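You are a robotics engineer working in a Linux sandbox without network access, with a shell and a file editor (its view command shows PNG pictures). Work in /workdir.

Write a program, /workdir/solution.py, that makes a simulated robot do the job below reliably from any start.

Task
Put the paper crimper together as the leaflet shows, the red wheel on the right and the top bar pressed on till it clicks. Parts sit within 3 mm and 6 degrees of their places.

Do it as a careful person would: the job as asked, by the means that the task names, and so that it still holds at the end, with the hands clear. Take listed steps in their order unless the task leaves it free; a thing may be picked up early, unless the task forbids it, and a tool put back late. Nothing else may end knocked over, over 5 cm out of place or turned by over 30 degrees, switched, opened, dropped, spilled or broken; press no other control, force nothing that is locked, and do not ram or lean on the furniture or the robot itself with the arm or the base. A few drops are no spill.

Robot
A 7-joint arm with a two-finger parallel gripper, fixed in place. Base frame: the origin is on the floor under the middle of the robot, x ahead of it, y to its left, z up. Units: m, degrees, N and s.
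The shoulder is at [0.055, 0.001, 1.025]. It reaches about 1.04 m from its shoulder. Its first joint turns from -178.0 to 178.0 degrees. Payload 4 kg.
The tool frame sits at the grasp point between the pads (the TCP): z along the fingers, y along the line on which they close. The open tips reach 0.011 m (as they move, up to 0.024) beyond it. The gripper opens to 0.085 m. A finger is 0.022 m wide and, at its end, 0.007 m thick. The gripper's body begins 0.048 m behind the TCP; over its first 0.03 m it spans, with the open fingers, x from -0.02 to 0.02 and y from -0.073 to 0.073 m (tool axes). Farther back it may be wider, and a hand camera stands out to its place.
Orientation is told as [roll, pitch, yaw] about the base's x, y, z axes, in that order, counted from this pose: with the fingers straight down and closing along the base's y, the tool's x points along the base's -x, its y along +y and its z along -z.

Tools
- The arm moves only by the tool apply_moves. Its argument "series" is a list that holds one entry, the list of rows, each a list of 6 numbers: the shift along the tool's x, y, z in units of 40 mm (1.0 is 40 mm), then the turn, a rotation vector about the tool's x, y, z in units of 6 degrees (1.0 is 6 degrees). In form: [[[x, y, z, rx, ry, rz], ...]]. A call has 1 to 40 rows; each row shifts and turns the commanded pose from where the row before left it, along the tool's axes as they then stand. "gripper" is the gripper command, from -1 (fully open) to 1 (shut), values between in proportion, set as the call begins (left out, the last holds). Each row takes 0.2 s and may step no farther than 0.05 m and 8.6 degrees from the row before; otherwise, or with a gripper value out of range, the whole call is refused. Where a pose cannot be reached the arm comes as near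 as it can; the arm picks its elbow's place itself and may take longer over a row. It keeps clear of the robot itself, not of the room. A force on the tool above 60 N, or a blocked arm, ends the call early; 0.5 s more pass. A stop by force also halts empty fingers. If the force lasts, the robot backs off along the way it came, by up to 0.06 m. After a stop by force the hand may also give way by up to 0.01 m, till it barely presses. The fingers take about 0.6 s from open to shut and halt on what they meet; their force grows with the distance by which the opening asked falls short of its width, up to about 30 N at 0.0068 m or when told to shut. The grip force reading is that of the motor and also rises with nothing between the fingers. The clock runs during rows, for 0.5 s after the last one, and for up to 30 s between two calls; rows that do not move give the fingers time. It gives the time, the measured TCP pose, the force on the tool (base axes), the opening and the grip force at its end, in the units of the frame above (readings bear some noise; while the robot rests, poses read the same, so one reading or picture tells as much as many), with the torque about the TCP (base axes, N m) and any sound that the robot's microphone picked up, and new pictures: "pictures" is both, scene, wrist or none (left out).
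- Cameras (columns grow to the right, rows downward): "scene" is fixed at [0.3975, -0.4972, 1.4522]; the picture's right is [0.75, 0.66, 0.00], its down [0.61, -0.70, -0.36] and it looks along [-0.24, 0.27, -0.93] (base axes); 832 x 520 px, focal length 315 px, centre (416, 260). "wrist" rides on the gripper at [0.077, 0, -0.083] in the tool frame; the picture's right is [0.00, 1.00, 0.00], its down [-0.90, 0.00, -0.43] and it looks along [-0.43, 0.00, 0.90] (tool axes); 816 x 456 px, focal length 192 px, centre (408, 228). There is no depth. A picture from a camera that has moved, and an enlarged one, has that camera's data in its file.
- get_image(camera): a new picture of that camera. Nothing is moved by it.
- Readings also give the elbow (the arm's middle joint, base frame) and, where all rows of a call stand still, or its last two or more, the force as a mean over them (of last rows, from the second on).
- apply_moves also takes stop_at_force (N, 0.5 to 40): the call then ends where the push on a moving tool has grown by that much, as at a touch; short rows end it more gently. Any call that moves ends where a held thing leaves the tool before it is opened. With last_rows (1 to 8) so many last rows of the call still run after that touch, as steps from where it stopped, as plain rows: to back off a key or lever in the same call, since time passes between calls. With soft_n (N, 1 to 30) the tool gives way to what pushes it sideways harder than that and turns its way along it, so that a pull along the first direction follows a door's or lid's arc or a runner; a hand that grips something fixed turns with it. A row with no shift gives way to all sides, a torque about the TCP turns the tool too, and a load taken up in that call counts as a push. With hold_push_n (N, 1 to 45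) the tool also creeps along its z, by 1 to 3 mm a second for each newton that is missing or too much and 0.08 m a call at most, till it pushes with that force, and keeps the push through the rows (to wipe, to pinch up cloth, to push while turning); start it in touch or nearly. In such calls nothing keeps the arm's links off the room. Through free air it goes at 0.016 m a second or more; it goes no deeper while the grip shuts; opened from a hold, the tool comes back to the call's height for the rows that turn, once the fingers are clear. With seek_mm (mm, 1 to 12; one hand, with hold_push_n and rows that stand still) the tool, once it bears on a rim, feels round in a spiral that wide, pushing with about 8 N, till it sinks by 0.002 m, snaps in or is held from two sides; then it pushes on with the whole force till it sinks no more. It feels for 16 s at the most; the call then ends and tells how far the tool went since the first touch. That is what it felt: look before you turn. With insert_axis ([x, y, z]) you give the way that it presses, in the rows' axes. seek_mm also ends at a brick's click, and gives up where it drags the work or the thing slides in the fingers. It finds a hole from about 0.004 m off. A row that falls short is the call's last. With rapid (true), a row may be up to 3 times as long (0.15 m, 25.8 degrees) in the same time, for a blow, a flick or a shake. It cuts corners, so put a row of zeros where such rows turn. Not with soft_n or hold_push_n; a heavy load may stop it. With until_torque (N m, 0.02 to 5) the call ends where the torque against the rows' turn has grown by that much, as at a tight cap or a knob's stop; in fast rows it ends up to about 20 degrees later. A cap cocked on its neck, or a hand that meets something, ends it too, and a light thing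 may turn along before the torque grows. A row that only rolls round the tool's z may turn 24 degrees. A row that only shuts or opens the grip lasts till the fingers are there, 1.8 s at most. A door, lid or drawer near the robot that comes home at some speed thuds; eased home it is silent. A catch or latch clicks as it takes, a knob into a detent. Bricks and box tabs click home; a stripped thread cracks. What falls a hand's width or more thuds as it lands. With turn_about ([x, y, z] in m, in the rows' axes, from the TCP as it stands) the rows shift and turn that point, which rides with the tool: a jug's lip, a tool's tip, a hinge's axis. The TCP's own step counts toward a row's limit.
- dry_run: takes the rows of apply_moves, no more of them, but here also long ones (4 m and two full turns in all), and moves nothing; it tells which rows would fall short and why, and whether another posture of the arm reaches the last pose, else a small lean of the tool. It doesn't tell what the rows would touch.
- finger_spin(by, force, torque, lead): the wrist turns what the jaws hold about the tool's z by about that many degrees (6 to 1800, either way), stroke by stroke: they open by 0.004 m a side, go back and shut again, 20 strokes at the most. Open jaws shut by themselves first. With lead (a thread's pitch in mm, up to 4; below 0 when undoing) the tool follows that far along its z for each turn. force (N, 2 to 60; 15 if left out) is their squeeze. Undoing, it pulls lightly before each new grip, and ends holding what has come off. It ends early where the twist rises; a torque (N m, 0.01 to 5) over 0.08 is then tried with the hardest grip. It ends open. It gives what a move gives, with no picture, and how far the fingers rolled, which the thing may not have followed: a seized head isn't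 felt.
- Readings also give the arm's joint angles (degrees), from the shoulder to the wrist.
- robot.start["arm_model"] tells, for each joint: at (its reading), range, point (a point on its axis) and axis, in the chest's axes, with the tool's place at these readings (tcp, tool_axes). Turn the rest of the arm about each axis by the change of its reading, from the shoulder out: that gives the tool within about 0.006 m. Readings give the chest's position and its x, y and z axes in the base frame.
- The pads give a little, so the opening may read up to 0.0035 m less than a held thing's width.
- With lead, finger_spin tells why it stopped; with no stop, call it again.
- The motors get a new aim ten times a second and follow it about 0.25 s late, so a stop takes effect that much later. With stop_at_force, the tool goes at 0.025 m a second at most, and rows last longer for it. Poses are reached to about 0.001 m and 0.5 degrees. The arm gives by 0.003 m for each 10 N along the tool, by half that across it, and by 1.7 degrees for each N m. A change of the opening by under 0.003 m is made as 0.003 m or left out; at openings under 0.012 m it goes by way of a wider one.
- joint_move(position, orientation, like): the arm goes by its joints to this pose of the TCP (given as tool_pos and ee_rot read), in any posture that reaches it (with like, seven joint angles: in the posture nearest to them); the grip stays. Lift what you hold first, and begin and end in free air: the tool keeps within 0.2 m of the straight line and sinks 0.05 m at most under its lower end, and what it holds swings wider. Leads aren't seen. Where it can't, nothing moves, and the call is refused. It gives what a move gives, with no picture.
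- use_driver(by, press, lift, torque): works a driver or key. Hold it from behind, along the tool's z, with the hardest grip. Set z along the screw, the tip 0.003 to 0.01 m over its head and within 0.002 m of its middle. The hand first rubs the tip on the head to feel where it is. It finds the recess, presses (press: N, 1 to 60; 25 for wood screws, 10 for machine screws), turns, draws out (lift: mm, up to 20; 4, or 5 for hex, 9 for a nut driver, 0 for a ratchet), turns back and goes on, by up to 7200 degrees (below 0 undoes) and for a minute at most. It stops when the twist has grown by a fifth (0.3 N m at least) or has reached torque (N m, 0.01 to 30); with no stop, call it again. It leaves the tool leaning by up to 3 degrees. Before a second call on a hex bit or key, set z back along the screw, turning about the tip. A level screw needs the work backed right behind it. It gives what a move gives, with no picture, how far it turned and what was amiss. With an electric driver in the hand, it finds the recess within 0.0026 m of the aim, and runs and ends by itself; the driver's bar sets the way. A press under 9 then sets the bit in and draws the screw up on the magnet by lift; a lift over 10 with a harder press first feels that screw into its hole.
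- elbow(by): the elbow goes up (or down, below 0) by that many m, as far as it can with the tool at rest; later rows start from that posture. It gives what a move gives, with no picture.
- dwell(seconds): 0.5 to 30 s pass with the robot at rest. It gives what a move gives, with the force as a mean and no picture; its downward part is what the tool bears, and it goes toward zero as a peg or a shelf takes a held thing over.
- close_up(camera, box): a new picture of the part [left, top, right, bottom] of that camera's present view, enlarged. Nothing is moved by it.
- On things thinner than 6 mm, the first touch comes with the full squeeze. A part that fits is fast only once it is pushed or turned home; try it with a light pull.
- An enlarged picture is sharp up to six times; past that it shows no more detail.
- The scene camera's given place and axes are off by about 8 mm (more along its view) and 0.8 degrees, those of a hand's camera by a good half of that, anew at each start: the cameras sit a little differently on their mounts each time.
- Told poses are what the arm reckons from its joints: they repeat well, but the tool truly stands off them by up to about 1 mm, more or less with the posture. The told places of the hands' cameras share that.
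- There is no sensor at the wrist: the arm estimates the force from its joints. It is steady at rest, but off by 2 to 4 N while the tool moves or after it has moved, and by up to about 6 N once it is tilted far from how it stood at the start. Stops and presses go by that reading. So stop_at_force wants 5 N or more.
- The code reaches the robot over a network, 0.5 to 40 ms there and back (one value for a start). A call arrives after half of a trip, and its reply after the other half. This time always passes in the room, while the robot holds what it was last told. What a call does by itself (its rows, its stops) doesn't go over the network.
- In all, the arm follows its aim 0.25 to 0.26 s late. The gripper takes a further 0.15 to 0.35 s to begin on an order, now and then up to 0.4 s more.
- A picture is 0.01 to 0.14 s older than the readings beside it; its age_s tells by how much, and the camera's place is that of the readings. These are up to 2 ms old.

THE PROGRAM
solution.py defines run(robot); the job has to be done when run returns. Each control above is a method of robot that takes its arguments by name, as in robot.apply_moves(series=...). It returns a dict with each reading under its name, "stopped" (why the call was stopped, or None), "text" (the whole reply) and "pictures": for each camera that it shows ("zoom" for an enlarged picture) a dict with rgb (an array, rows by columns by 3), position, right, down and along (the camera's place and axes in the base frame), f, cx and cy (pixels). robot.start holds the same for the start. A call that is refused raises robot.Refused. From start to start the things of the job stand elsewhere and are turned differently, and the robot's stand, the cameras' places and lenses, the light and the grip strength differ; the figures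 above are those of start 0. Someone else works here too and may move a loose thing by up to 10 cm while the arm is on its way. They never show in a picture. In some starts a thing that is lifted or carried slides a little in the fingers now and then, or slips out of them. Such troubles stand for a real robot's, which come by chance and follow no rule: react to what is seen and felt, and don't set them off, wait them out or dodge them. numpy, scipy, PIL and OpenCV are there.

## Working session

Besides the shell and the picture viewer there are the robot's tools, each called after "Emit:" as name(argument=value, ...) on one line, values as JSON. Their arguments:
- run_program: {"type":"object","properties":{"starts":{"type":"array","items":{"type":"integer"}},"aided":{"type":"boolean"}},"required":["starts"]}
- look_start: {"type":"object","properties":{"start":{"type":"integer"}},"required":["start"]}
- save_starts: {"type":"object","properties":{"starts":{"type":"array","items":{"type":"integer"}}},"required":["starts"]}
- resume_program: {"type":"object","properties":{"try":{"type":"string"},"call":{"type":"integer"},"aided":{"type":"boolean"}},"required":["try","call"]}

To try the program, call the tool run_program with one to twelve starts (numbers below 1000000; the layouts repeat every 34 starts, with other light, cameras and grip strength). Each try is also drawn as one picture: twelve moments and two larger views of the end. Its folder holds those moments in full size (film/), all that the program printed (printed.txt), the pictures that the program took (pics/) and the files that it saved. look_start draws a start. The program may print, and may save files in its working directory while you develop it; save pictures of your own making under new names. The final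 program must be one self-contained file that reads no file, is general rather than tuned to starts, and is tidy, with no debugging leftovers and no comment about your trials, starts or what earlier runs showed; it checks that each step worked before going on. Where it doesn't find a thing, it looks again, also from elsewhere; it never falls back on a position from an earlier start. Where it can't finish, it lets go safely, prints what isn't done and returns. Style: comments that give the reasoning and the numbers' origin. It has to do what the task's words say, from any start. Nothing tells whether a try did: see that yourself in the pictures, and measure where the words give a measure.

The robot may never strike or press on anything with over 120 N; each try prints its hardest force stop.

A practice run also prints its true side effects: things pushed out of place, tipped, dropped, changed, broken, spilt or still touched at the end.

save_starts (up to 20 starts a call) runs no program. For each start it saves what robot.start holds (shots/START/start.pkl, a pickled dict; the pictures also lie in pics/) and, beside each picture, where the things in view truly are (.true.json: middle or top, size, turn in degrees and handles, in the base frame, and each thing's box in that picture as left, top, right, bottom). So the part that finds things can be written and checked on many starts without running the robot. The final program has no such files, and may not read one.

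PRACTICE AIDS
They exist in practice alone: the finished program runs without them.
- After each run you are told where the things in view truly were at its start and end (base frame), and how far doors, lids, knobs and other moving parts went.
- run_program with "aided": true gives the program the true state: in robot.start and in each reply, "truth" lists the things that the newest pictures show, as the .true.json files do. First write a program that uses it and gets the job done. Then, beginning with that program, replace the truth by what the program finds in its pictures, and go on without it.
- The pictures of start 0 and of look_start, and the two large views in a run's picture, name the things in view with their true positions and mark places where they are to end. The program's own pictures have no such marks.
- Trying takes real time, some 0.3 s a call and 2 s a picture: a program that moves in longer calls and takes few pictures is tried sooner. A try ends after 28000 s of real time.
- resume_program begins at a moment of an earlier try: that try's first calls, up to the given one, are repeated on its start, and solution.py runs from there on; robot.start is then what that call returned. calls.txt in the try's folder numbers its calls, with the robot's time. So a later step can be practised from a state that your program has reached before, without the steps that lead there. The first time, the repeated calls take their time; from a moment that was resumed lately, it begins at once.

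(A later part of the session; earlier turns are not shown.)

View /workdir/v/m.png

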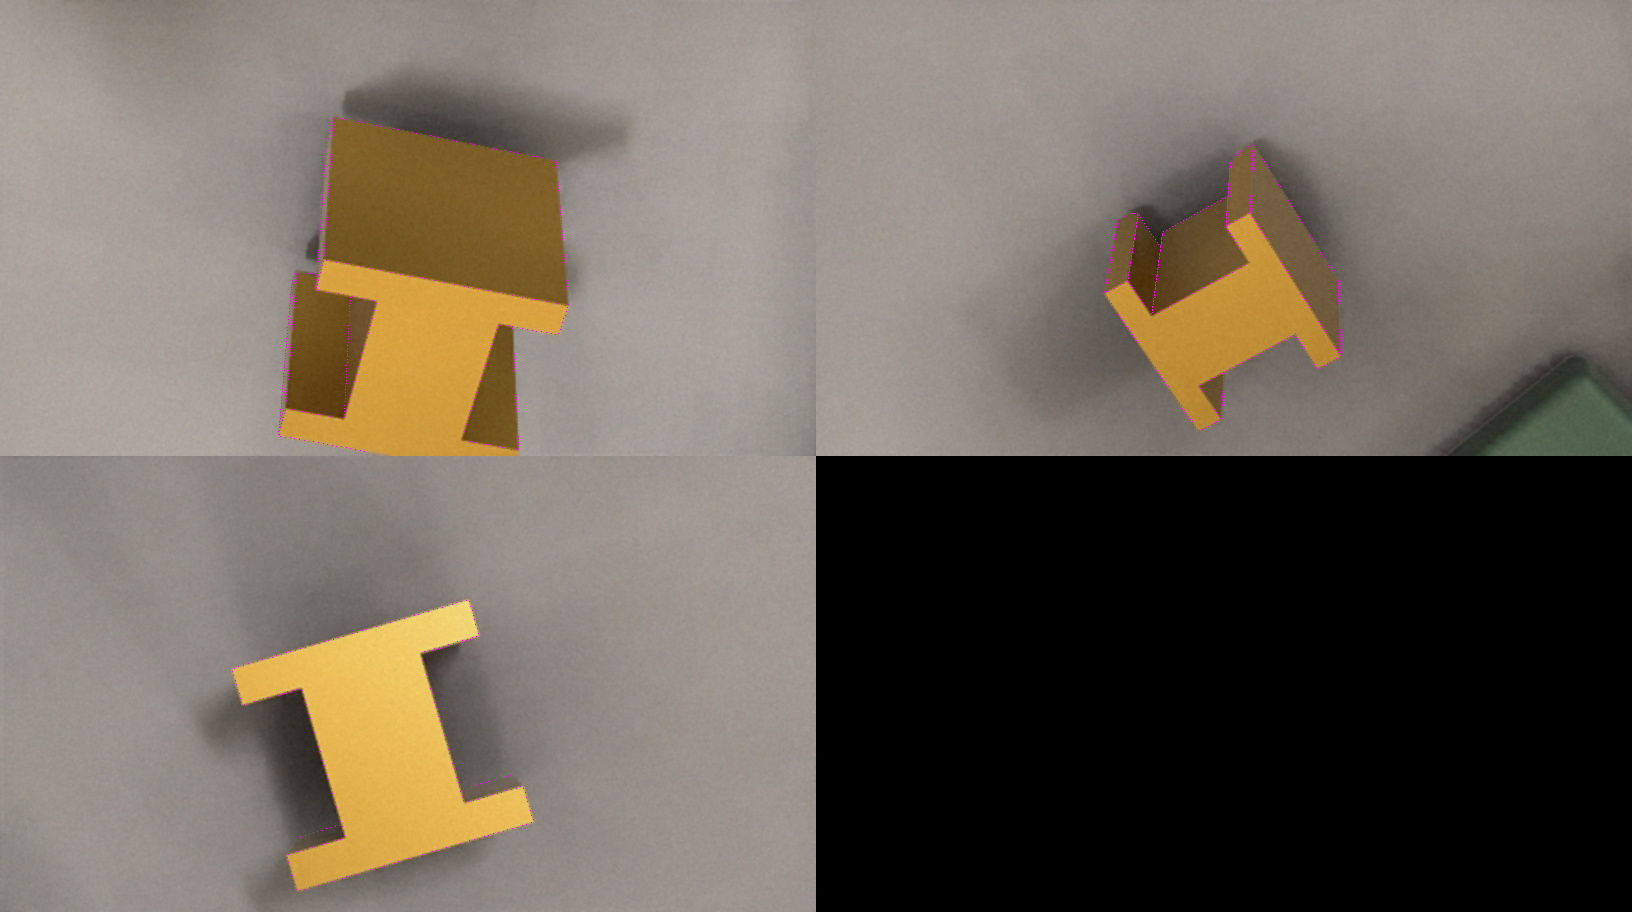

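```bash
cd /workdir; ls; wc -l src/*; cat mk.sh; cat src/10_geom.py src/20_models.py
```

```text
__pycache__
ba0.py
body.py
cal.pkl
dev.py
dimfit.py
lib0.py
meas0.py
meas1.py
meas2.py
meas3.py
meas4.py
mk.sh
mont.py
ov.py
pics
runs
shots
solution.py
src
start0
t1.py
t2.py
t3.py
t4.py
t5.py
t6.py
tile.py
v
x0.pkl
x1.pkl
x2.pkl
  202 src/10_geom.py
  183 src/20_models.py
  142 src/30_fit.py
  211 src/40_find.py
  171 src/50_arm.py
  134 src/60_bench.py
  180 src/70_plan.py
  324 src/80_job.py
   44 src/x_collect.py
   70 src/x_debug.py
 1661 total
cd /workdir; cat src/[1-8]*.py src/x_debug.py > solution.py; python -m py_compile solution.py; wc -l solution.py
import collections
import functools
import itertools

import cv2
import numpy as np
from scipy import ndimage
from scipy.optimize import least_squares
from scipy.spatial import ConvexHull, cKDTree
from scipy.spatial.transform import Rotation

MM = 0.001
UP = np.array([0.0, 0.0, 1.0])


# ---------------------------------------------------------------------------
# Poses are 4 x 4 matrices, in metres; angles are degrees unless they are fitted.
# ---------------------------------------------------------------------------

def rot(axis, degrees):
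    return Rotation.from_euler(axis, degrees, degrees=True).as_matrix()


def pose(p=(0, 0, 0), R=None):
    T = np.eye(4)
    T[:3, 3] = p
    if R is not None:
        T[:3, :3] = R
    return T


def inv(T):
    return pose(-T[:3, :3].T @ T[:3, 3], T[:3, :3].T)


def apply(T, points):
    return np.asarray(points, float) @ T[:3, :3].T + T[:3, 3]


def shifted(T, by):
    return pose(by) @ T


def raised(T, by):
    return shifted(T, by * UP)


def nudged(T, step):
    """T shifted by step[:3] and turned by the rotation vector step[3:], both in its own axes."""
    return T @ pose(step[:3], Rotation.from_rotvec(step[3:]).as_matrix())


def difference(A, B):
    """The step that nudges A to B."""
    D = inv(A) @ B
    return np.r_[D[:3, 3], Rotation.from_matrix(D[:3, :3]).as_rotvec()]


def angle_between(A, B):
    return np.degrees(np.linalg.norm(difference(A, B)[3:]))


def distance(A, B):
    return np.linalg.norm(A[:3, 3] - B[:3, 3])


def unit(v):
    return v / np.maximum(np.linalg.norm(v, axis=-1, keepdims=True), 1e-12)


def heading(v):
    return np.degrees(np.arctan2(v[1], v[0]))


def wrap(degrees):
    return (degrees + 180.0) % 360.0 - 180.0


# ---------------------------------------------------------------------------
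# Shapes: unions of convex pieces, given in millimetres.
# ---------------------------------------------------------------------------

def box(x, y, z):
    return np.array(list(itertools.product(x, y, z)), float)


def stack(*levels):
    """A convex piece through level rectangles (x range, y range, z)."""
    return np.vstack([box(x, y, [z]) for x, y, z in levels])


def round_piece(axis, at, *profile, sides=24):
    """A convex piece turned about an axis (0, 1 or 2) through `at`; profile: (place along it, radius)."""
    a = np.arange(sides) * 2 * np.pi / sides
    rings = [np.c_[np.full(sides, s), r * np.cos(a), r * np.sin(a)] for s, r in profile]
    return np.roll(np.vstack(rings), axis, axis=1) + at


class Shape:
    """Holds the faces of the pieces (for hiding and clearance) and points on their edges (for fitting)."""

    def __init__(self, pieces, holes=(), lines=(), spacing=1.5):
        self.pieces = [np.asarray(p, float) * MM for p in pieces]
        self.corners = np.vstack(self.pieces)
        self.planes, edges = [], []
        for piece in self.pieces:
            hull = ConvexHull(piece)
            self.planes.append(np.unique(hull.equations.round(7), axis=0))
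            for i, k in itertools.product(range(len(hull.simplices)), range(3)):
                j = hull.neighbors[i, k]
                n1, n2 = hull.equations[i, :3], hull.equations[j, :3]
                if j > i and n1 @ n2 < 0.9999:
                    edges.append((*piece[np.delete(hull.simplices[i], k)], n1, n2))
        self.spheres = [(p.mean(0), np.linalg.norm(p - p.mean(0), axis=1).max()) for p in self.pieces]
        P, T, N1, N2 = self._sample(edges, spacing * MM)
        # Where another piece carries a face on, or covers the edge, nothing shows.
        e = 0.15 * MM
        out = unit(N1 + N2)
        over1 = unit(N2 - N1 * np.sum(N1 * N2, 1, keepdims=True))
        over2 = unit(N1 - N2 * np.sum(N1 * N2, 1, keepdims=True))
        seam = ((self.depth(P + 2 * e * over1 - e * N1) < 0) & (self.depth(P + 2 * e * over1 + e * N1) > 0)
                | (self.depth(P + 2 * e * over2 - e * N2) < 0) & (self.depth(P + 2 * e * over2 + e * N2) > 0))
        buried = ((self.depth(P + e * out) < 0) & (self.depth(P + e * (N1 - 0.3 * N2)) < 0)
                  & (self.depth(P + e * (N2 - 0.3 * N1)) < 0))
        # A bend of under 20 degrees is a facet of something round: it shows only as an outline.
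        sharp = np.sum(N1 * N2, 1) < np.cos(np.radians(20))
        keep = ~(seam & sharp) & ~buried
        P, T, N1, N2, self.sharp = P[keep], T[keep], N1[keep], N2[keep], sharp[keep]
        # Rims of holes and printed lines lie in a face.
        drawn = [(np.array(a) * MM, np.array(b) * MM, np.array(n, float), np.array(n, float)) for a, b, n in lines]
        for centre, radius, side in holes:
            ring = round_piece(2, centre, (0, radius), sides=32) * MM
            drawn += [(a, b, side * UP, side * UP) for a, b in zip(ring, np.roll(ring, 1, axis=0))]
        if drawn:
            more = self._sample(drawn, spacing * MM)
            P, T, N1, N2 = (np.vstack(pair) for pair in zip((P, T, N1, N2), more))
            self.sharp = np.r_[self.sharp, np.ones(len(more[0]), bool)]
        self.P, self.T, self.N1, self.N2 = P, T, N1, N2

    @staticmethod
    def _sample(edges, spacing):
        out = []
        for a, b, n1, n2 in edges:
            count = max(1, int(round(np.linalg.norm(b - a) / spacing)))
            s = (np.arange(count)[:, None] + 0.5) / count
            out.append(np.c_[a + s * (b - a), np.tile(np.r_[unit(b - a), n1, n2], (count, 1))])
        return np.split(np.vstack(out), 4, axis=1)

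    def depth(self, points):
        """About how far the points lie outside the shape (below 0: inside)."""
        return np.min([(points @ pl[:, :3].T + pl[:, 3]).max(1) for pl in self.planes], axis=0)

    def skin(self):
        """Points all over the faces, 4 mm apart at most: closer than the pins are thick."""
        points = []
        for piece in self.pieces:
            for a, b, c in piece[ConvexHull(piece).simplices]:
                n = int(np.ceil(max(np.linalg.norm(e) for e in (a - b, b - c, c - a)) / (2 * MM)))
                i, j = np.triu_indices(n + 1)
                points.append(a + np.outer(i, b - a) / n + np.outer(j - i, c - a) / n)
        points = np.vstack(points)
        _, first = np.unique(np.floor(points / (3.5 * MM)), axis=0, return_index=True)
        return np.vstack([self.corners, points[first]])

    def clearance(self, points, enough):
        """The least distance of the points from the shape, or `enough` if none is nearer."""
        least = enough
        points = points[np.all((points > self.corners.min(0) - enough) & (points < self.corners.max(0) + enough), 1)]
        for piece, planes in zip(self.pieces, self.planes):
            near = points[np.all((points > piece.min(0) - enough) & (points < piece.max(0) + enough), 1)]
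            if len(near):
                least = min(least, (near @ planes[:, :3].T + planes[:, 3]).max(1).min())
        return least

    def hides(self, points, eye):
        """Which of the lines from the points to the eye pass through the shape."""
        hidden = np.zeros(len(points), bool)
        rays = unit(points - eye)
        for planes, (centre, radius) in zip(self.planes, self.spheres):
            near = np.flatnonzero(~hidden & (np.linalg.norm(np.cross(rays, centre - eye), axis=1) < radius))
            start = points[near] @ planes[:, :3].T + planes[:, 3] + 0.03 * MM
            rate = planes[:, :3] @ eye + planes[:, 3] + 0.03 * MM - start
            t = -start / np.where(np.abs(rate) < 1e-12, 1e-12, rate)
            enter = np.where(rate < 0, t, 0).max(1)
            leave = np.where(rate >= 0, t, 1).min(1)
            hidden[near] = np.maximum(enter, 0) < np.minimum(leave, 1)
        return hidden

    def facing(self, eye):
        """Indices of the edge points that show from the eye (in the shape's axes)."""
        to_eye = unit(eye - self.P)
        f1, f2 = np.sum(self.N1 * to_eye, 1), np.sum(self.N2 * to_eye, 1)
        shows = np.where(self.sharp, (f1 > 0) | (f2 > 0), f1 * f2 < 0)
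        # An edge seen end on has no direction in the picture.
        index = np.flatnonzero(shows & (np.abs(np.sum(self.T * to_eye, 1)) < 0.97))
        return index[~self.hides(self.P[index] + 0.2 * MM * to_eye[index], eye)]

    def is_crease(self, index, eye):
        """Which of these edge points have both their faces turned to the eye."""
        N1, N2, to_eye = self.N1[index], self.N2[index], eye - self.P[index]
        return (np.sum(N1 * to_eye, 1) > 0) & (np.sum(N2 * to_eye, 1) > 0) & (np.sum(N1 * N2, 1) < 0.99)


# ---------------------------------------------------------------------------
# The kit, measured in enlarged pictures (mm).  The frame's axes: x to the right
# and y to the back as the leaflet draws it, z up from the table, the origin
# midway between the slots.  Every part has the same axes when it is in place.
# ---------------------------------------------------------------------------

SIDES = (-1, 1)
SLOT_X = 56.0           # middle of an upright
SLOT_FLOOR = 29.2
UPRIGHT_TOP = 88.5
PIN_TOP = 101.5         # the two pins for the bar
POST_Y = -48.0          # the two posts for the feed plate
POST_TOP = 38.0
POST_PIN_TOP = 45.6


def frame_shape():
    pieces = [box((-65.6, 65.6), (-77.6, 39.6), (0, 8))]
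    for s in SIDES:
        x = s * np.array([50.0, 62.0])
        pieces.append(box(x, (-5.4, 5.4), (8, SLOT_FLOOR)))
        for t in SIDES:
            # The prongs' 2 mm chamfers lead the axles and the blocks in.
            y = t * np.array([5.4, 24.0])
            pieces.append(stack((x, y, 8), (x, y, UPRIGHT_TOP - 2), (x + (2 * s, -2 * s), y + (2 * t, 0), UPRIGHT_TOP)))
        pieces += [round_piece(2, (s * SLOT_X, -s * 15.5, 0), (UPRIGHT_TOP, 3), (PIN_TOP - 1.2, 3), (PIN_TOP, 1.8)),
                   round_piece(2, (s * 22, POST_Y, 0), (8, 7), (POST_TOP, 7)),
                   round_piece(2, (s * 22, POST_Y, 0), (POST_TOP, 3), (POST_PIN_TOP - 1.2, 3), (POST_PIN_TOP, 1.8))]
        pieces += [round_piece(2, (s * 52, y, 0), (8, 4), (10, 4)) for y in (-67, 32)]
    return Shape(pieces)


def roller_shape(wheel):
    """The origin is the middle of the fluted barrel."""
    at = np.zeros(3)
    pieces = [round_piece(0, at, (-45.3, 12.1), (45.3, 12.1)),
              round_piece(0, at, (-49.5, 5.5), (-45.3, 8.2), (45.3, 8.2), (49.5, 5.5)),
              round_piece(0, at, (-62.5, 5), (70.5 if wheel else 62.5, 5))]
    if wheel:
        pieces.append(round_piece(0, at, (70.5, 21.6), (83.5, 21.6)))
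    return Shape(pieces)


def block_shape():
    """A web that runs in the slot and two flanges that straddle the upright; the origin is under the web."""
    x = (-6.3, 6.3)
    web = stack((x, (-3, 3), 0), (x, (-5, 5), 3), (x, (-5, 5), 24.8))
    return Shape([web] + [box((s * 6.3, s * 9.35), (-10, 10), (4, 24.8)) for s in SIDES], spacing=0.7)


def plate_shape():
    holes = [((s * 22, 0, z), 3.5, side) for s in SIDES for z, side in ((8, 1), (0, -1))]
    return Shape([box((-46, 46), (-25, 25), (0, 8)), box((-46, -37.5), (-24.9, 24.9), (8, 21))], holes)


def bar_shape():
    holes = [((s * SLOT_X, -s * 15.5, z), 3.5, side) for s in SIDES for z, side in ((12, 1), (0, -1))]
    return Shape([box((-68, 68), (-22, 22), (0, 12))], holes)


REST_AXLE_Z = 27.0      # height of a roller's axis in the wooden rest
REST_AXLE_Y = 32.0


def rest_shape():
    pieces = [box((-59, 59), (-46, 46), (0, 4))]
    for s in SIDES:
        x = (s * 51, s * 59)
        pieces.append(box(x, (-46, 46), (4, 21.5)))
        for t, u in itertools.product(SIDES, SIDES):
            wide, narrow = t * REST_AXLE_Y + u * np.array([[5.5, 12], [8, 12]])
            pieces.append(stack((x, wide, 21.5), (x, wide, 25), (x, narrow, 28)))
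    return Shape(pieces)


class Kind:
    """A kind of loose thing.

    colours:  the colour maps that cover it; the first one shows its `mark` (a point, and a width in mm).
    stances:  how it can lie, as poses over the table's top; the usual one first.
    pinches:  (closing axis, middle between the pads, width, how far the tips go past that middle), in mm.
    twofold:  whether half a turn about its z leaves it the same.
    """

    def __init__(self, name, shape, colours, mark, stances, pinches=(), twofold=False, count=1):
        self.name, self.shape, self.colours, self.pinches = name, shape, colours, pinches
        self.mark, self.mark_width = np.array(mark[0]) * MM, mark[1] * MM
        self.twofold, self.count = twofold, count
        self.stances = [T if T.shape == (4, 4) else pose(-UP * (shape.corners @ T[2]).min(), T) for T in stances]


LEVEL, IN_REST = np.eye(3), pose((0, 0, REST_AXLE_Z * MM))
ACROSS_BARREL = [(1, (x, 0, 0), 24, 10) for x in (0, -15, 15)]

# On the table the wheel, 10 mm higher than the barrel and 120 mm from its far end, tilts its roller by 4.7 degrees.
RED_ROLLER = Kind("red-wheeled roller", roller_shape(True), ("red", "steel"), ((77, 0, 0), 12),
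                  [IN_REST, rot("y", -4.7)], ACROSS_BARREL)
PLAIN_ROLLER = Kind("plain roller", roller_shape(False), ("steel",), ((0, 0, 0), 22),
                    [IN_REST, LEVEL], ACROSS_BARREL, twofold=True)
REST = Kind("roller rest", rest_shape(), ("wood",), ((0, 0, 4), 40), [LEVEL], twofold=True)
# Upside down the plate lies on its fence, 13 mm high and 83 mm from the far end: 9 degrees.
PLATE = Kind("feed plate", plate_shape(), ("wood",), ((0, 0, 8), 45),
             [LEVEL, rot("y", 9) @ rot("x", 180), rot("x", 90), rot("x", -90), rot("y", -90)],
             [(0, (-41.75, 0, 14.5), 8.5, 4.5), (1, (-10, 0, 4), 50, 2)])
BLOCK = Kind("bearing block", block_shape(), ("brass",), ((0, 0, 12), 16),
             [LEVEL, rot("x", 180), rot("x", 90), rot("y", 90)],
             [(0, (0, 0, 14.4), 18.7, 2), (1, (0, 0, 14.4), 20, 2)], twofold=True, count=2)
BAR = Kind("top bar", bar_shape(), ("black",), ((0, 0, 12), 40), [LEVEL, rot("x", 180), rot("x", 90)],
           [(1, (x, 0, 6), 44, 4) for x in (0, -20, 20)], twofold=True)
# Things are sought in this order, and each is masked out before the next: the later ones look like the earlier.
KINDS = (RED_ROLLER, PLAIN_ROLLER, REST, PLATE, BLOCK, BAR)

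Step = collections.namedtuple("Step", "kind seat hover leans")


def step(kind, seat, hover, leans=(0,)):
    """`hover` is the height at which the part clears what it goes onto by 8 mm.

    `leans` are turns about its x that the fit allows: they let the arm reach a far frame.
    """
    return Step(kind, pose(np.array(seat) * MM), (hover - seat[2]) * MM, leans)


# The leaflet's steps. The axles (radius 5) lie on the slots' floors, the upper roller on the lower one,
# the blocks on the upper axle.
STEPS = (step(RED_ROLLER, (0, 0, SLOT_FLOOR + 5), UPRIGHT_TOP + 13, (0, 6, -6, 12, -12)),
         step(PLAIN_ROLLER, (0, 0, SLOT_FLOOR + 29), UPRIGHT_TOP + 13, (0, 6, -6, 12, -12)),
         step(BLOCK, (-SLOT_X, 0, SLOT_FLOOR + 34), UPRIGHT_TOP + 8),
         step(BLOCK, (SLOT_X, 0, SLOT_FLOOR + 34), UPRIGHT_TOP + 8),
         step(PLATE, (0, POST_Y, POST_TOP), POST_PIN_TOP + 8),
         step(BAR, (0, 0, UPRIGHT_TOP), PIN_TOP + 8, (0, 2.5, -2.5)))

FRAME = frame_shape()
LEAFLET_LEAN = 22.0     # the leaflets stand behind the work and lean back by this much


# ---------------------------------------------------------------------------
# The hand, in tool axes (mm): the task's figures, the rest measured in side views.
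# ---------------------------------------------------------------------------

FULL_GAP = 0.085


def tip_reach(gap):
    """How far the tips stand beyond the TCP (m): 11 mm when open, then they swing out on links of 57.5 mm."""
    return 0.011 + np.sqrt(0.0575 ** 2 - (0.037 - (FULL_GAP - gap) / 2) ** 2) - 0.044


def link(half_width, side, radius, *joints):
    a = np.arange(8) * np.pi / 4
    ring = radius * np.c_[np.cos(a), np.sin(a)]
    return np.array([(x, side * y, z) for x in (-half_width, half_width) for j in joints for y, z in ring + j])


@functools.lru_cache(maxsize=None)
def hand_shape(gap_mm, whole):
    g, tip = gap_mm / 2, tip_reach(gap_mm * MM) / MM
    crank = 0.8 * (1 - gap_mm * MM / FULL_GAP)
    crank_end = (30.6 + 31.5 * np.cos(crank) + 4.1 * np.sin(crank), -83.5 + 31.5 * np.sin(crank) - 4.1 * np.cos(crank))
    knuckle, heel = (g + 7.7, tip - 44.5), (g + 25.7, tip - 51)
    pieces = []
    for s in SIDES:
        pieces += [box((-11, 11), (s * g, s * (g + 7)), (tip - 37.5, tip)),
                   box((-7.5, 7.5), (s * (g + 7), s * (g + 14)), (tip - 37.5, tip - 5))]
    for s in SIDES:
        pieces += [link(19.5, s, 6.5, (13.2, -77.5), knuckle), link(13.5, s, 7.5, knuckle, heel),
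                   link(13.5, s, 7.5, heel, crank_end), link(7, s, 7.5, crank_end, (30.6, -83.5))]
    pieces.append(stack(((-15, 15), (-42, 42), -98), ((-15, 15), (-42, 42), -78), ((-15, 15), (-25, 25), -56),
                        ((-8, 8), (-18, 18), -48)))
    if whole:
        pieces += [round_piece(2, (0, 0, 0), (-98, 41), (-140, 42), (-200, 47), (-350, 47), sides=12),
                   box((-58, -35), (-19, 19), (-119, -81)),
                   stack(((38, 88), (-50, 50), -172), ((38, 88), (-50, 50), -136)),
                   box((38, 80), (-7, 7), (-128, -102)),
                   box((-15, 15), (-15, 15), (-15, 15)) @ rot("y", -25).T + (84, 0, -99)]
    return Shape(pieces, spacing=50)


def hand(gap, whole=True):
    """The whole hand with its wrist and camera, or only what lies before the camera's lens."""
    return hand_shape(int(round(np.clip(gap, 0, FULL_GAP) / MM)), whole)
```

```bash
cd /workdir; cat src/30_fit.py src/40_find.py
```

```text
# ---------------------------------------------------------------------------
# Fitting shapes to the edges in pictures
# ---------------------------------------------------------------------------

class View:
    """A picture with its camera's pose; `camera` is the told pose, put right by the mount's error."""

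    def __init__(self, picture, mount=np.zeros(6), tool=None, gap=None):
        axes = np.stack([picture["right"], picture["down"], picture["along"]], 1)
        self.told = pose(picture["position"], Rotation.from_matrix(axes).as_matrix())
        self.camera = nudged(self.told, mount)
        self.f = float(picture["f"])
        # Told pixels count from the picture's corner, array indices from the first pixel's middle.
        self.centre = np.array([picture["cx"], picture["cy"]], float) - 0.5
        self.rgb = cv2.GaussianBlur(np.asarray(picture["rgb"], np.float32), (0, 0), 0.7)
        self.size = np.array(self.rgb.shape[1::-1])
        self.fingers = [] if tool is None else [(hand(gap, whole=False), tool)]
        self.tool = tool

    @property
    def eye(self):
        return self.camera[:3, 3]

    def project(self, points, camera=None):
        q = apply(inv(self.camera if camera is None else camera), points)
        return q[..., :2] / np.maximum(q[..., 2:], 1e-4) * self.f + self.centre

    def rays(self, pixels):
        d = (np.asarray(pixels, float) - self.centre) / self.f
        return np.concatenate([d, np.ones(d.shape[:-1] + (1,))], -1) @ self.camera[:3, :3].T

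    def on_level(self, pixels, z):
        d = self.rays(pixels)
        return self.eye + d * (z - self.eye[2]) / np.minimum(d[..., 2:], -1e-3)

    def inside(self, pixels, margin=2):
        return np.all((pixels >= margin) & (pixels <= self.size - 1 - margin), axis=-1)

    def sample(self, pixels, image=None):
        image = self.rgb if image is None else image
        flat = pixels.reshape(-1, 2).astype(np.float32)
        # cv2.remap takes under 32767 rows and columns.
        grid = np.resize(flat, (len(flat) // 1000 + 1, 1000, 2))
        values = cv2.remap(image, grid, None, cv2.INTER_LINEAR, borderMode=cv2.BORDER_REPLICATE)
        return values.reshape((-1,) + image.shape[2:])[:len(flat)].reshape(pixels.shape[:-1] + image.shape[2:])

    def hidden(self, points, blockers):
        out = np.zeros(len(points), bool)
        for shape, T in [*blockers, *self.fingers]:
            back = inv(T)
            out |= shape.hides(apply(back, points), apply(back, self.eye))
        return out

    def edges_of(self, shape, T, blockers=()):
        """The shape's edge points that show here: their indices, pixels, and normals in the picture."""
        index = shape.facing(apply(inv(T), self.eye))
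        index = index[self.inside(self.project(apply(T, shape.P[index])), 4)]
        world = apply(T, shape.P[index])
        index = index[~self.hidden(world + 0.3 * MM * unit(self.eye - world), blockers)]
        at = self.project(apply(T, shape.P[index]))
        along = unit(self.project(apply(T, shape.P[index] + 0.1 * MM * shape.T[index])) - at)
        return index, at, np.c_[-along[:, 1], along[:, 0]]

    def find_edges(self, at, normal, reach):
        """For each point, how far along its normal the likeliest edge lies (pixels), and its strength."""
        s = np.arange(-int(reach) - 3, int(reach) + 4)
        along = np.c_[normal[:, 1], -normal[:, 0]]
        grid = (at[:, None, None] + s[None, :, None, None] * normal[:, None, None]
                + np.arange(-2, 3)[None, None, :, None] * along[:, None, None])
        profile = self.sample(grid).mean(2)
        slope = np.linalg.norm(profile[:, 2:] - profile[:, :-2], axis=2) / 2
        before, peak, after = slope[:, :-2], slope[:, 1:-1], slope[:, 2:]
        place = s[2:-2] + 0.5 * (before - after) / np.minimum(before - 2 * peak + after, -1e-6)
        # Grain alone gives slopes of up to about 2 grey levels a pixel.
        is_edge = (peak >= before) & (peak > after) & (peak > 2.0)
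        merit = np.where(is_edge, np.sqrt(peak) * np.exp(-(np.clip(place / reach, -5, 5)) ** 2), 0)
        best = merit.argmax(1)
        rows = np.arange(len(at))
        found = merit[rows, best] > 0
        return np.where(found, place[rows, best], 0), np.where(found, peak[rows, best], 0)


class Sighting:
    """One shape in one view; `place` gives the shape's pose from the numbers being fitted."""

    def __init__(self, view, shape, place, blockers=(), camera=None):
        self.view, self.shape, self.place, self.blockers = view, shape, place, blockers
        self.camera = camera or (lambda x: view.camera)

    def match(self, x, reach):
        """Pairs the shape's edge points with edges in the picture up to `reach` metres off."""
        view, T = self.view, self.place(x)
        view.camera = self.camera(x)
        index, at, self.normal = view.edges_of(self.shape, T, self.blockers)
        self.points = self.shape.P[index]
        middle = apply(T, self.points.mean(0) if len(index) else np.zeros(3))
        self.scale = view.f / max(apply(inv(view.camera), middle)[2], 0.05)
        self.reach = max(1.5, reach * self.scale)
        offset, self.strength = view.find_edges(at, self.normal, self.reach)
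        self.target = at + offset[:, None] * self.normal
        # A crease between two faces is faint, and from afar the outline beside it is taken for it.
        crease = self.shape.is_crease(index, apply(inv(T), view.eye))
        self.trust = np.minimum(self.strength / 8, 1) * np.where(crease & (reach > 0.8 * MM), 0.15, 1)

    def misses(self, x):
        at = self.view.project(apply(self.place(x), self.points), self.camera(x))
        return np.sum((at - self.target) * self.normal, 1)

    def agreeing(self, x):
        """Which edge points have an edge within 0.3 mm (or 0.8 pixels)."""
        return (self.strength > 0) & (np.abs(self.misses(x)) < max(0.8, 0.3 * MM * self.scale))


def fit(sightings, x, spread, reaches, prior=None):
    """Moves the numbers x till the shapes' edges lie on the pictures' edges.

    `spread` tells how far each number is expected to lie from `prior` (its first value if not given).
    `reaches` (mm) narrow the search round by round. Returns x and the share of edge points that agree.
    """
    x = np.array(x, float)
    prior = x.copy() if prior is None else prior
    for reach in reaches:
        for s in sightings:
            s.match(x, reach * MM)
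        seen = [s for s in sightings if len(s.points)]
        if not seen:
            return x, 0.0
        for _ in range(3):
            H = np.diag(1 / spread ** 2)
            g = (x - prior) / spread ** 2
            for s in seen:
                r = s.misses(x)
                J = np.stack([s.misses(x + 1e-6 * e) - r for e in np.eye(len(x))], 1) / 1e-6
                # Points on one edge err together: a sighting counts as 60 points of half a pixel at most.
                w = s.trust / (1 + (r / max(0.5, s.reach / 3)) ** 2) ** 2
                w *= min(1, 60 / len(r)) / max(0.5, s.reach / 6) ** 2
                H += J.T @ (w[:, None] * J)
                g += J.T @ (w * r)
            x -= np.linalg.solve(H, g)
    return x, float(np.mean(np.concatenate([s.agreeing(x) for s in seen])))


# ---------------------------------------------------------------------------
# Finding things: colour says about where, the outline says how they lie
# ---------------------------------------------------------------------------

def ramp(value, low, high):
    return np.clip((value - low) / (high - low), 0, 1).astype(np.float32)


def hue_sat_val(rgb):
    hue, sat, val = cv2.split(cv2.cvtColor(np.maximum(rgb, 1e-3).astype(np.float32), cv2.COLOR_RGB2HSV))
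    return (hue + 60) % 360 - 60, sat, val


def green(rgb):
    """The frame's paint; the band is wide, since it is sought before the light's colour is known."""
    hue, sat, val = hue_sat_val(rgb)
    return ramp(hue, 65, 80) * ramp(hue, 168, 158) * ramp(sat, 0.08, 0.16) * ramp(val, 12, 24)


def colour_maps(view, white, level):
    """Maps from 0 to 1 of the kit's materials, with the light's colour (`white`) taken out.

    Brass has a hue of 39 to 45 degrees, more where glare clips the red; the woods have 15 to 33.
    The bar is 0.4 to 0.6 times as bright as the table. Steel is as grey as the table, but the flutes ripple.
    """
    hue, sat, val = hue_sat_val(view.rgb / white)
    per_metre = view.f / (view.eye[2] - level)
    grey = ramp(sat, 0.25, 0.15)
    table = np.percentile(val[grey >= grey.mean()], 75)
    glare = ramp(view.rgb[..., 0], 235, 250) * ramp(sat, 0.08, 0.16)
    shaded_brass = ramp(hue, 26, 30) * ramp(sat, 0.62, 0.7)
    ripple = grey * ramp(np.abs(val / cv2.GaussianBlur(val, (0, 0), 1.5 * MM * per_metre) - 1), 0.01, 0.04)
    return {"brass": np.maximum(ramp(hue, 35, 38.5) * np.maximum(ramp(sat, 0.4, 0.55), glare), shaded_brass) * ramp(hue, 100, 90),
            "wood": ramp(hue, 8, 13) * ramp(hue, 38.5, 35) * ramp(sat, 0.2, 0.3),
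            "red": ramp(hue, 14, 9) * ramp(hue, -25, -15) * ramp(sat, 0.35, 0.5),
            "black": grey * ramp(val / table, 0.85, 0.6),
            "steel": grey * ramp(cv2.GaussianBlur(ripple, (0, 0), 2 * MM * per_metre), 0.25, 0.55)}


def peaks(image, size, apart, count):
    """The pixels (column, row) where a square of that size is fullest, and at least a third full."""
    mean = ndimage.uniform_filter(image, max(3, int(size)))
    # The wider mean picks the middle of a patch that is full all over.
    merit = np.where(mean > 0.33, mean + ndimage.uniform_filter(image, max(3, int(2 * size))), 0)
    found = []
    while len(found) < count and merit.max() > 0:
        at = np.unravel_index(merit.argmax(), merit.shape)[::-1]
        found.append(np.array(at, float))
        cv2.circle(merit, tuple(map(int, at)), int(apart), 0, -1)
    return found


def silhouette(view, shape, T, size=None, scale=1.0, corner=0.0):
    """The shape filled in, in the view's pixels times `scale`, counted from `corner`."""
    image = np.zeros(tuple(view.size[::-1] if size is None else size[::-1]), np.uint8)
    for piece in shape.pieces:
        world = apply(T, piece)
        if apply(inv(view.camera), world)[:, 2].min() > 0.005:
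            at = (view.project(world) + 0.5) * scale - 0.5 - corner
            cv2.fillConvexPoly(image, cv2.convexHull(np.round(at * 16).astype(np.int32)), 1, shift=4)
    return image


def search(view, colour, shape, guesses, radius):
    """Slides the shape over the picture from each guessed pose, up to `radius` along the level.

    A place scores by the colour map inside the outline less that just outside, plus how well the
    picture's edges run along the shape's. Returns (score, pose) for each guess, the best first.
    """
    middle = shape.corners.mean(0)
    per_metre = view.f / apply(inv(view.camera), apply(guesses[0], middle))[2]
    # The shape is made about 70 pixels long, so that guesses 6 degrees apart leave it 2 pixels off at most.
    scale = min(1.0, 70 / (np.linalg.norm(np.ptp(shape.corners, axis=0)) * per_metre))
    rgb, colour = (cv2.resize(image, None, fx=scale, fy=scale, interpolation=cv2.INTER_AREA)
                   for image in (view.rgb, colour))
    gx, gy = cv2.Sobel(rgb, -1, 1, 0, scale=1 / 8), cv2.Sobel(rgb, -1, 0, 1, scale=1 / 8)
    # Twice the edge's angle, so that light-to-dark and dark-to-light count alike.
    energy = (gx * gx + gy * gy).sum(2) + 4.0 ** 2
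    twice = cv2.GaussianBlur(np.dstack([(gx * gx - gy * gy).sum(2), 2 * (gx * gy).sum(2)]) / energy[..., None], (0, 0), 1)
    slide = int(np.ceil(radius * per_metre * scale))
    pad = slide + 160
    maps = cv2.copyMakeBorder(np.dstack([colour, twice]), pad, pad, pad, pad, cv2.BORDER_CONSTANT)
    found = []
    for T in guesses:
        outline = (view.project(apply(T, shape.corners)) + 0.5) * scale - 0.5
        corner = np.floor(outline.min(0)).astype(int) - 5
        size = np.ceil(outline.max(0)).astype(int) + 6 - corner
        low, high = corner + pad - slide, corner + pad + slide + size
        _, at, normal = view.edges_of(shape, T)
        if len(at) < 10 or low.min() < 0 or np.any(high > maps.shape[1::-1]):
            continue
        filled = silhouette(view, shape, T, size, scale, corner)
        ring = cv2.dilate(filled, np.ones((9, 9), np.uint8)) - filled
        template = np.zeros(filled.shape + (3,), np.float32)
        template[..., 0] = filled / filled.sum() - ring / ring.sum()
        u, v = np.round((at + 0.5) * scale - 0.5 - corner).astype(int).T
        np.add.at(template, (v, u, 1), (normal[:, 0] ** 2 - normal[:, 1] ** 2) / len(at))
        np.add.at(template, (v, u, 2), 2 * normal[:, 0] * normal[:, 1] / len(at))
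        scores = cv2.matchTemplate(maps[low[1]:high[1], low[0]:high[0]], template, cv2.TM_CCORR)
        _, score, _, best = cv2.minMaxLoc(scores)
        was = apply(T, middle)
        now = view.on_level(view.project(was) + (np.array(best) - slide) / scale, was[2])
        found.append((score, shifted(T, now - was)))
    return sorted(found, key=lambda pair: -pair[0])


def turned_about_up(T, degrees, about):
    R = rot("z", degrees)
    return pose(about - R @ about, R) @ T


def fit_lying(views, shape, T, reaches, blockers=(), slide=0.02, spin=15.0, sink=0.7 * MM, tilt=0.001):
    """Fits a shape that rests on something; the last four tell how far off T is likely to be (m and degrees)."""
    about = apply(T, shape.corners.mean(0))

    def place(x):
        return pose(about + x[:3], Rotation.from_rotvec(x[3:]).as_matrix()) @ shifted(T, -about)

    x, share = fit([Sighting(view, shape, place, blockers) for view in views],
                   np.zeros(6), np.r_[slide, slide, sink, np.radians([tilt, tilt, spin])], reaches)
    return place(x), share


Find = collections.namedtuple("Find", "merit edges colour seen pose")


def appraise(view, colour, shape, T, edges, blockers):
    """Adds to the share of edges that agree how much of the shape shows, and how much of that has its colour."""
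    v, u = np.nonzero(silhouette(view, shape, T)[::3, ::3])
    pixels = 3.0 * np.c_[u, v]
    depth = apply(inv(view.camera) @ T, shape.corners.mean(0))[2]
    pixels = pixels[~view.hidden(view.eye + view.rays(pixels) * depth, blockers)]
    coloured = float(view.sample(pixels, colour).mean()) if len(pixels) > 10 else 0.0
    seen = len(view.edges_of(shape, T, blockers)[0]) / max(1, len(shape.facing(apply(inv(T), view.eye))))
    return Find(edges + 0.5 * coloured + 0.3 * seen, edges, coloured, seen, T)


def plausible(find):
    """On the right thing half the edges or more agree; on a wrong one edges or colour fall well short."""
    return find.edges > 0.35 and find.colour > 0.5 and find.edges + find.colour > 1.15 and find.seen > 0.3


def spun(stance, mark, at, turn):
    """Poses in this stance, every 6 degrees round the upright, with the point `mark` over `at`."""
    poses = [turned_about_up(stance, yaw, np.zeros(3)) for yaw in range(0, turn, 6)]
    return [shifted(T, (at - apply(T, mark)) * (1, 1, 0)) for T in poses]


def locate(view, colour, shape, guesses, radius, blockers=(), **freedom):
    """Finds of a shape within `radius` of the guessed poses, the best first."""
    ranked = search(view, colour, shape, guesses, radius)
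    size = np.linalg.norm(np.ptp(shape.corners, axis=0)) / MM
    tried, finds = [], []
    for score, T in ranked:
        if len(tried) == 4 or score < 0.7 * ranked[0][0]:
            break
        if all(angle_between(T, other) > 15 or abs(T[2, 3] - other[2, 3]) > 5 * MM for other in tried):
            tried.append(T)
            T, edges = fit_lying([view], shape, T, [max(2, size / 25), max(1.5, size / 50), 1, 0.6], blockers, **freedom)
            finds.append(appraise(view, colour, shape, T, edges, blockers))
    return sorted(finds, key=lambda find: -find.merit)


def calibrate(views, frames):
    """The error of the camera's mount and the frame's pose, from the frame as located in each view alone."""
    # The task gives the mount's error as about 5 mm and half a degree.
    spread = np.r_[[5 * MM] * 3, [0.01] * 3, [0.02] * 3, 0.05]
    seen = [view.project(apply(T, FRAME.corners[::8])) for view, T in zip(views, frames)]

    def place(x):
        return nudged(frames[0], np.r_[x[6:9], 0, 0, x[9]])

    def misses(x):
        at = [view.project(apply(place(x), FRAME.corners[::8]), nudged(view.told, x[:6])) for view in views]
        return np.r_[x / spread, (np.array(at) - seen).ravel() / 10]

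    x = least_squares(misses, np.zeros(10), x_scale=spread).x
    sightings = [Sighting(view, FRAME, place, camera=lambda x, told=view.told: nudged(told, x[:6])) for view in views]
    x, edges = fit(sightings, x, spread, [3, 2, 1.5, 1, 0.7, 0.5], prior=np.zeros(10))
    return x[:6], place(x), edges


def straight_edge(view, frame, bearing, start, span, askew):
    """Going out from the frame on a bearing, the first long straight edge: (a point, the outward normal) or None.

    It has to run along three quarters of `span`, more than any part is long.
    """
    along, out = np.arange(*span, 0.004), np.arange(start, 0.6, 0.002)
    grid = np.stack([*np.meshgrid(out, along, indexing="ij"), np.zeros((len(out), len(along)))], -1)
    fingers = cv2.dilate(silhouette(view, *view.fingers[0]), np.ones((15, 15), np.uint8))
    turns = [frame @ pose(R=rot("z", bearing + a)) for a in np.arange(-askew, askew + 0.1, 0.75)]
    contrast = []
    for T in turns:
        at = view.project(apply(T, grid))
        shade = np.log(view.sample(at) + 5)
        shows = view.inside(at) & (view.sample(at, fingers) == 0)
        shows = shows[3:] & shows[:-3]
        change = (shade[3:] - shade[:-3]) * shows[..., None]
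        alike = np.sort(np.where(shows, np.sum(change * unit(change.sum(1))[:, None], 2), np.inf), axis=1)
        count = shows.sum(1)
        contrast.append(np.where(count > 0.7 * len(along), alike[np.arange(len(count)), count // 4], 0))
    best = np.max(contrast, 0)
    # Soft shadows change the light by under 7 % in 6 mm.
    if best.max() < 0.13:
        return None
    first = np.argmax(best >= 0.13)
    row = first + best[first:first + 5].argmax()
    T = turns[np.argmax(contrast, 0)[row]]
    return apply(T, (out[row] + 0.003, 0, 0)), T[:3, 0]
```

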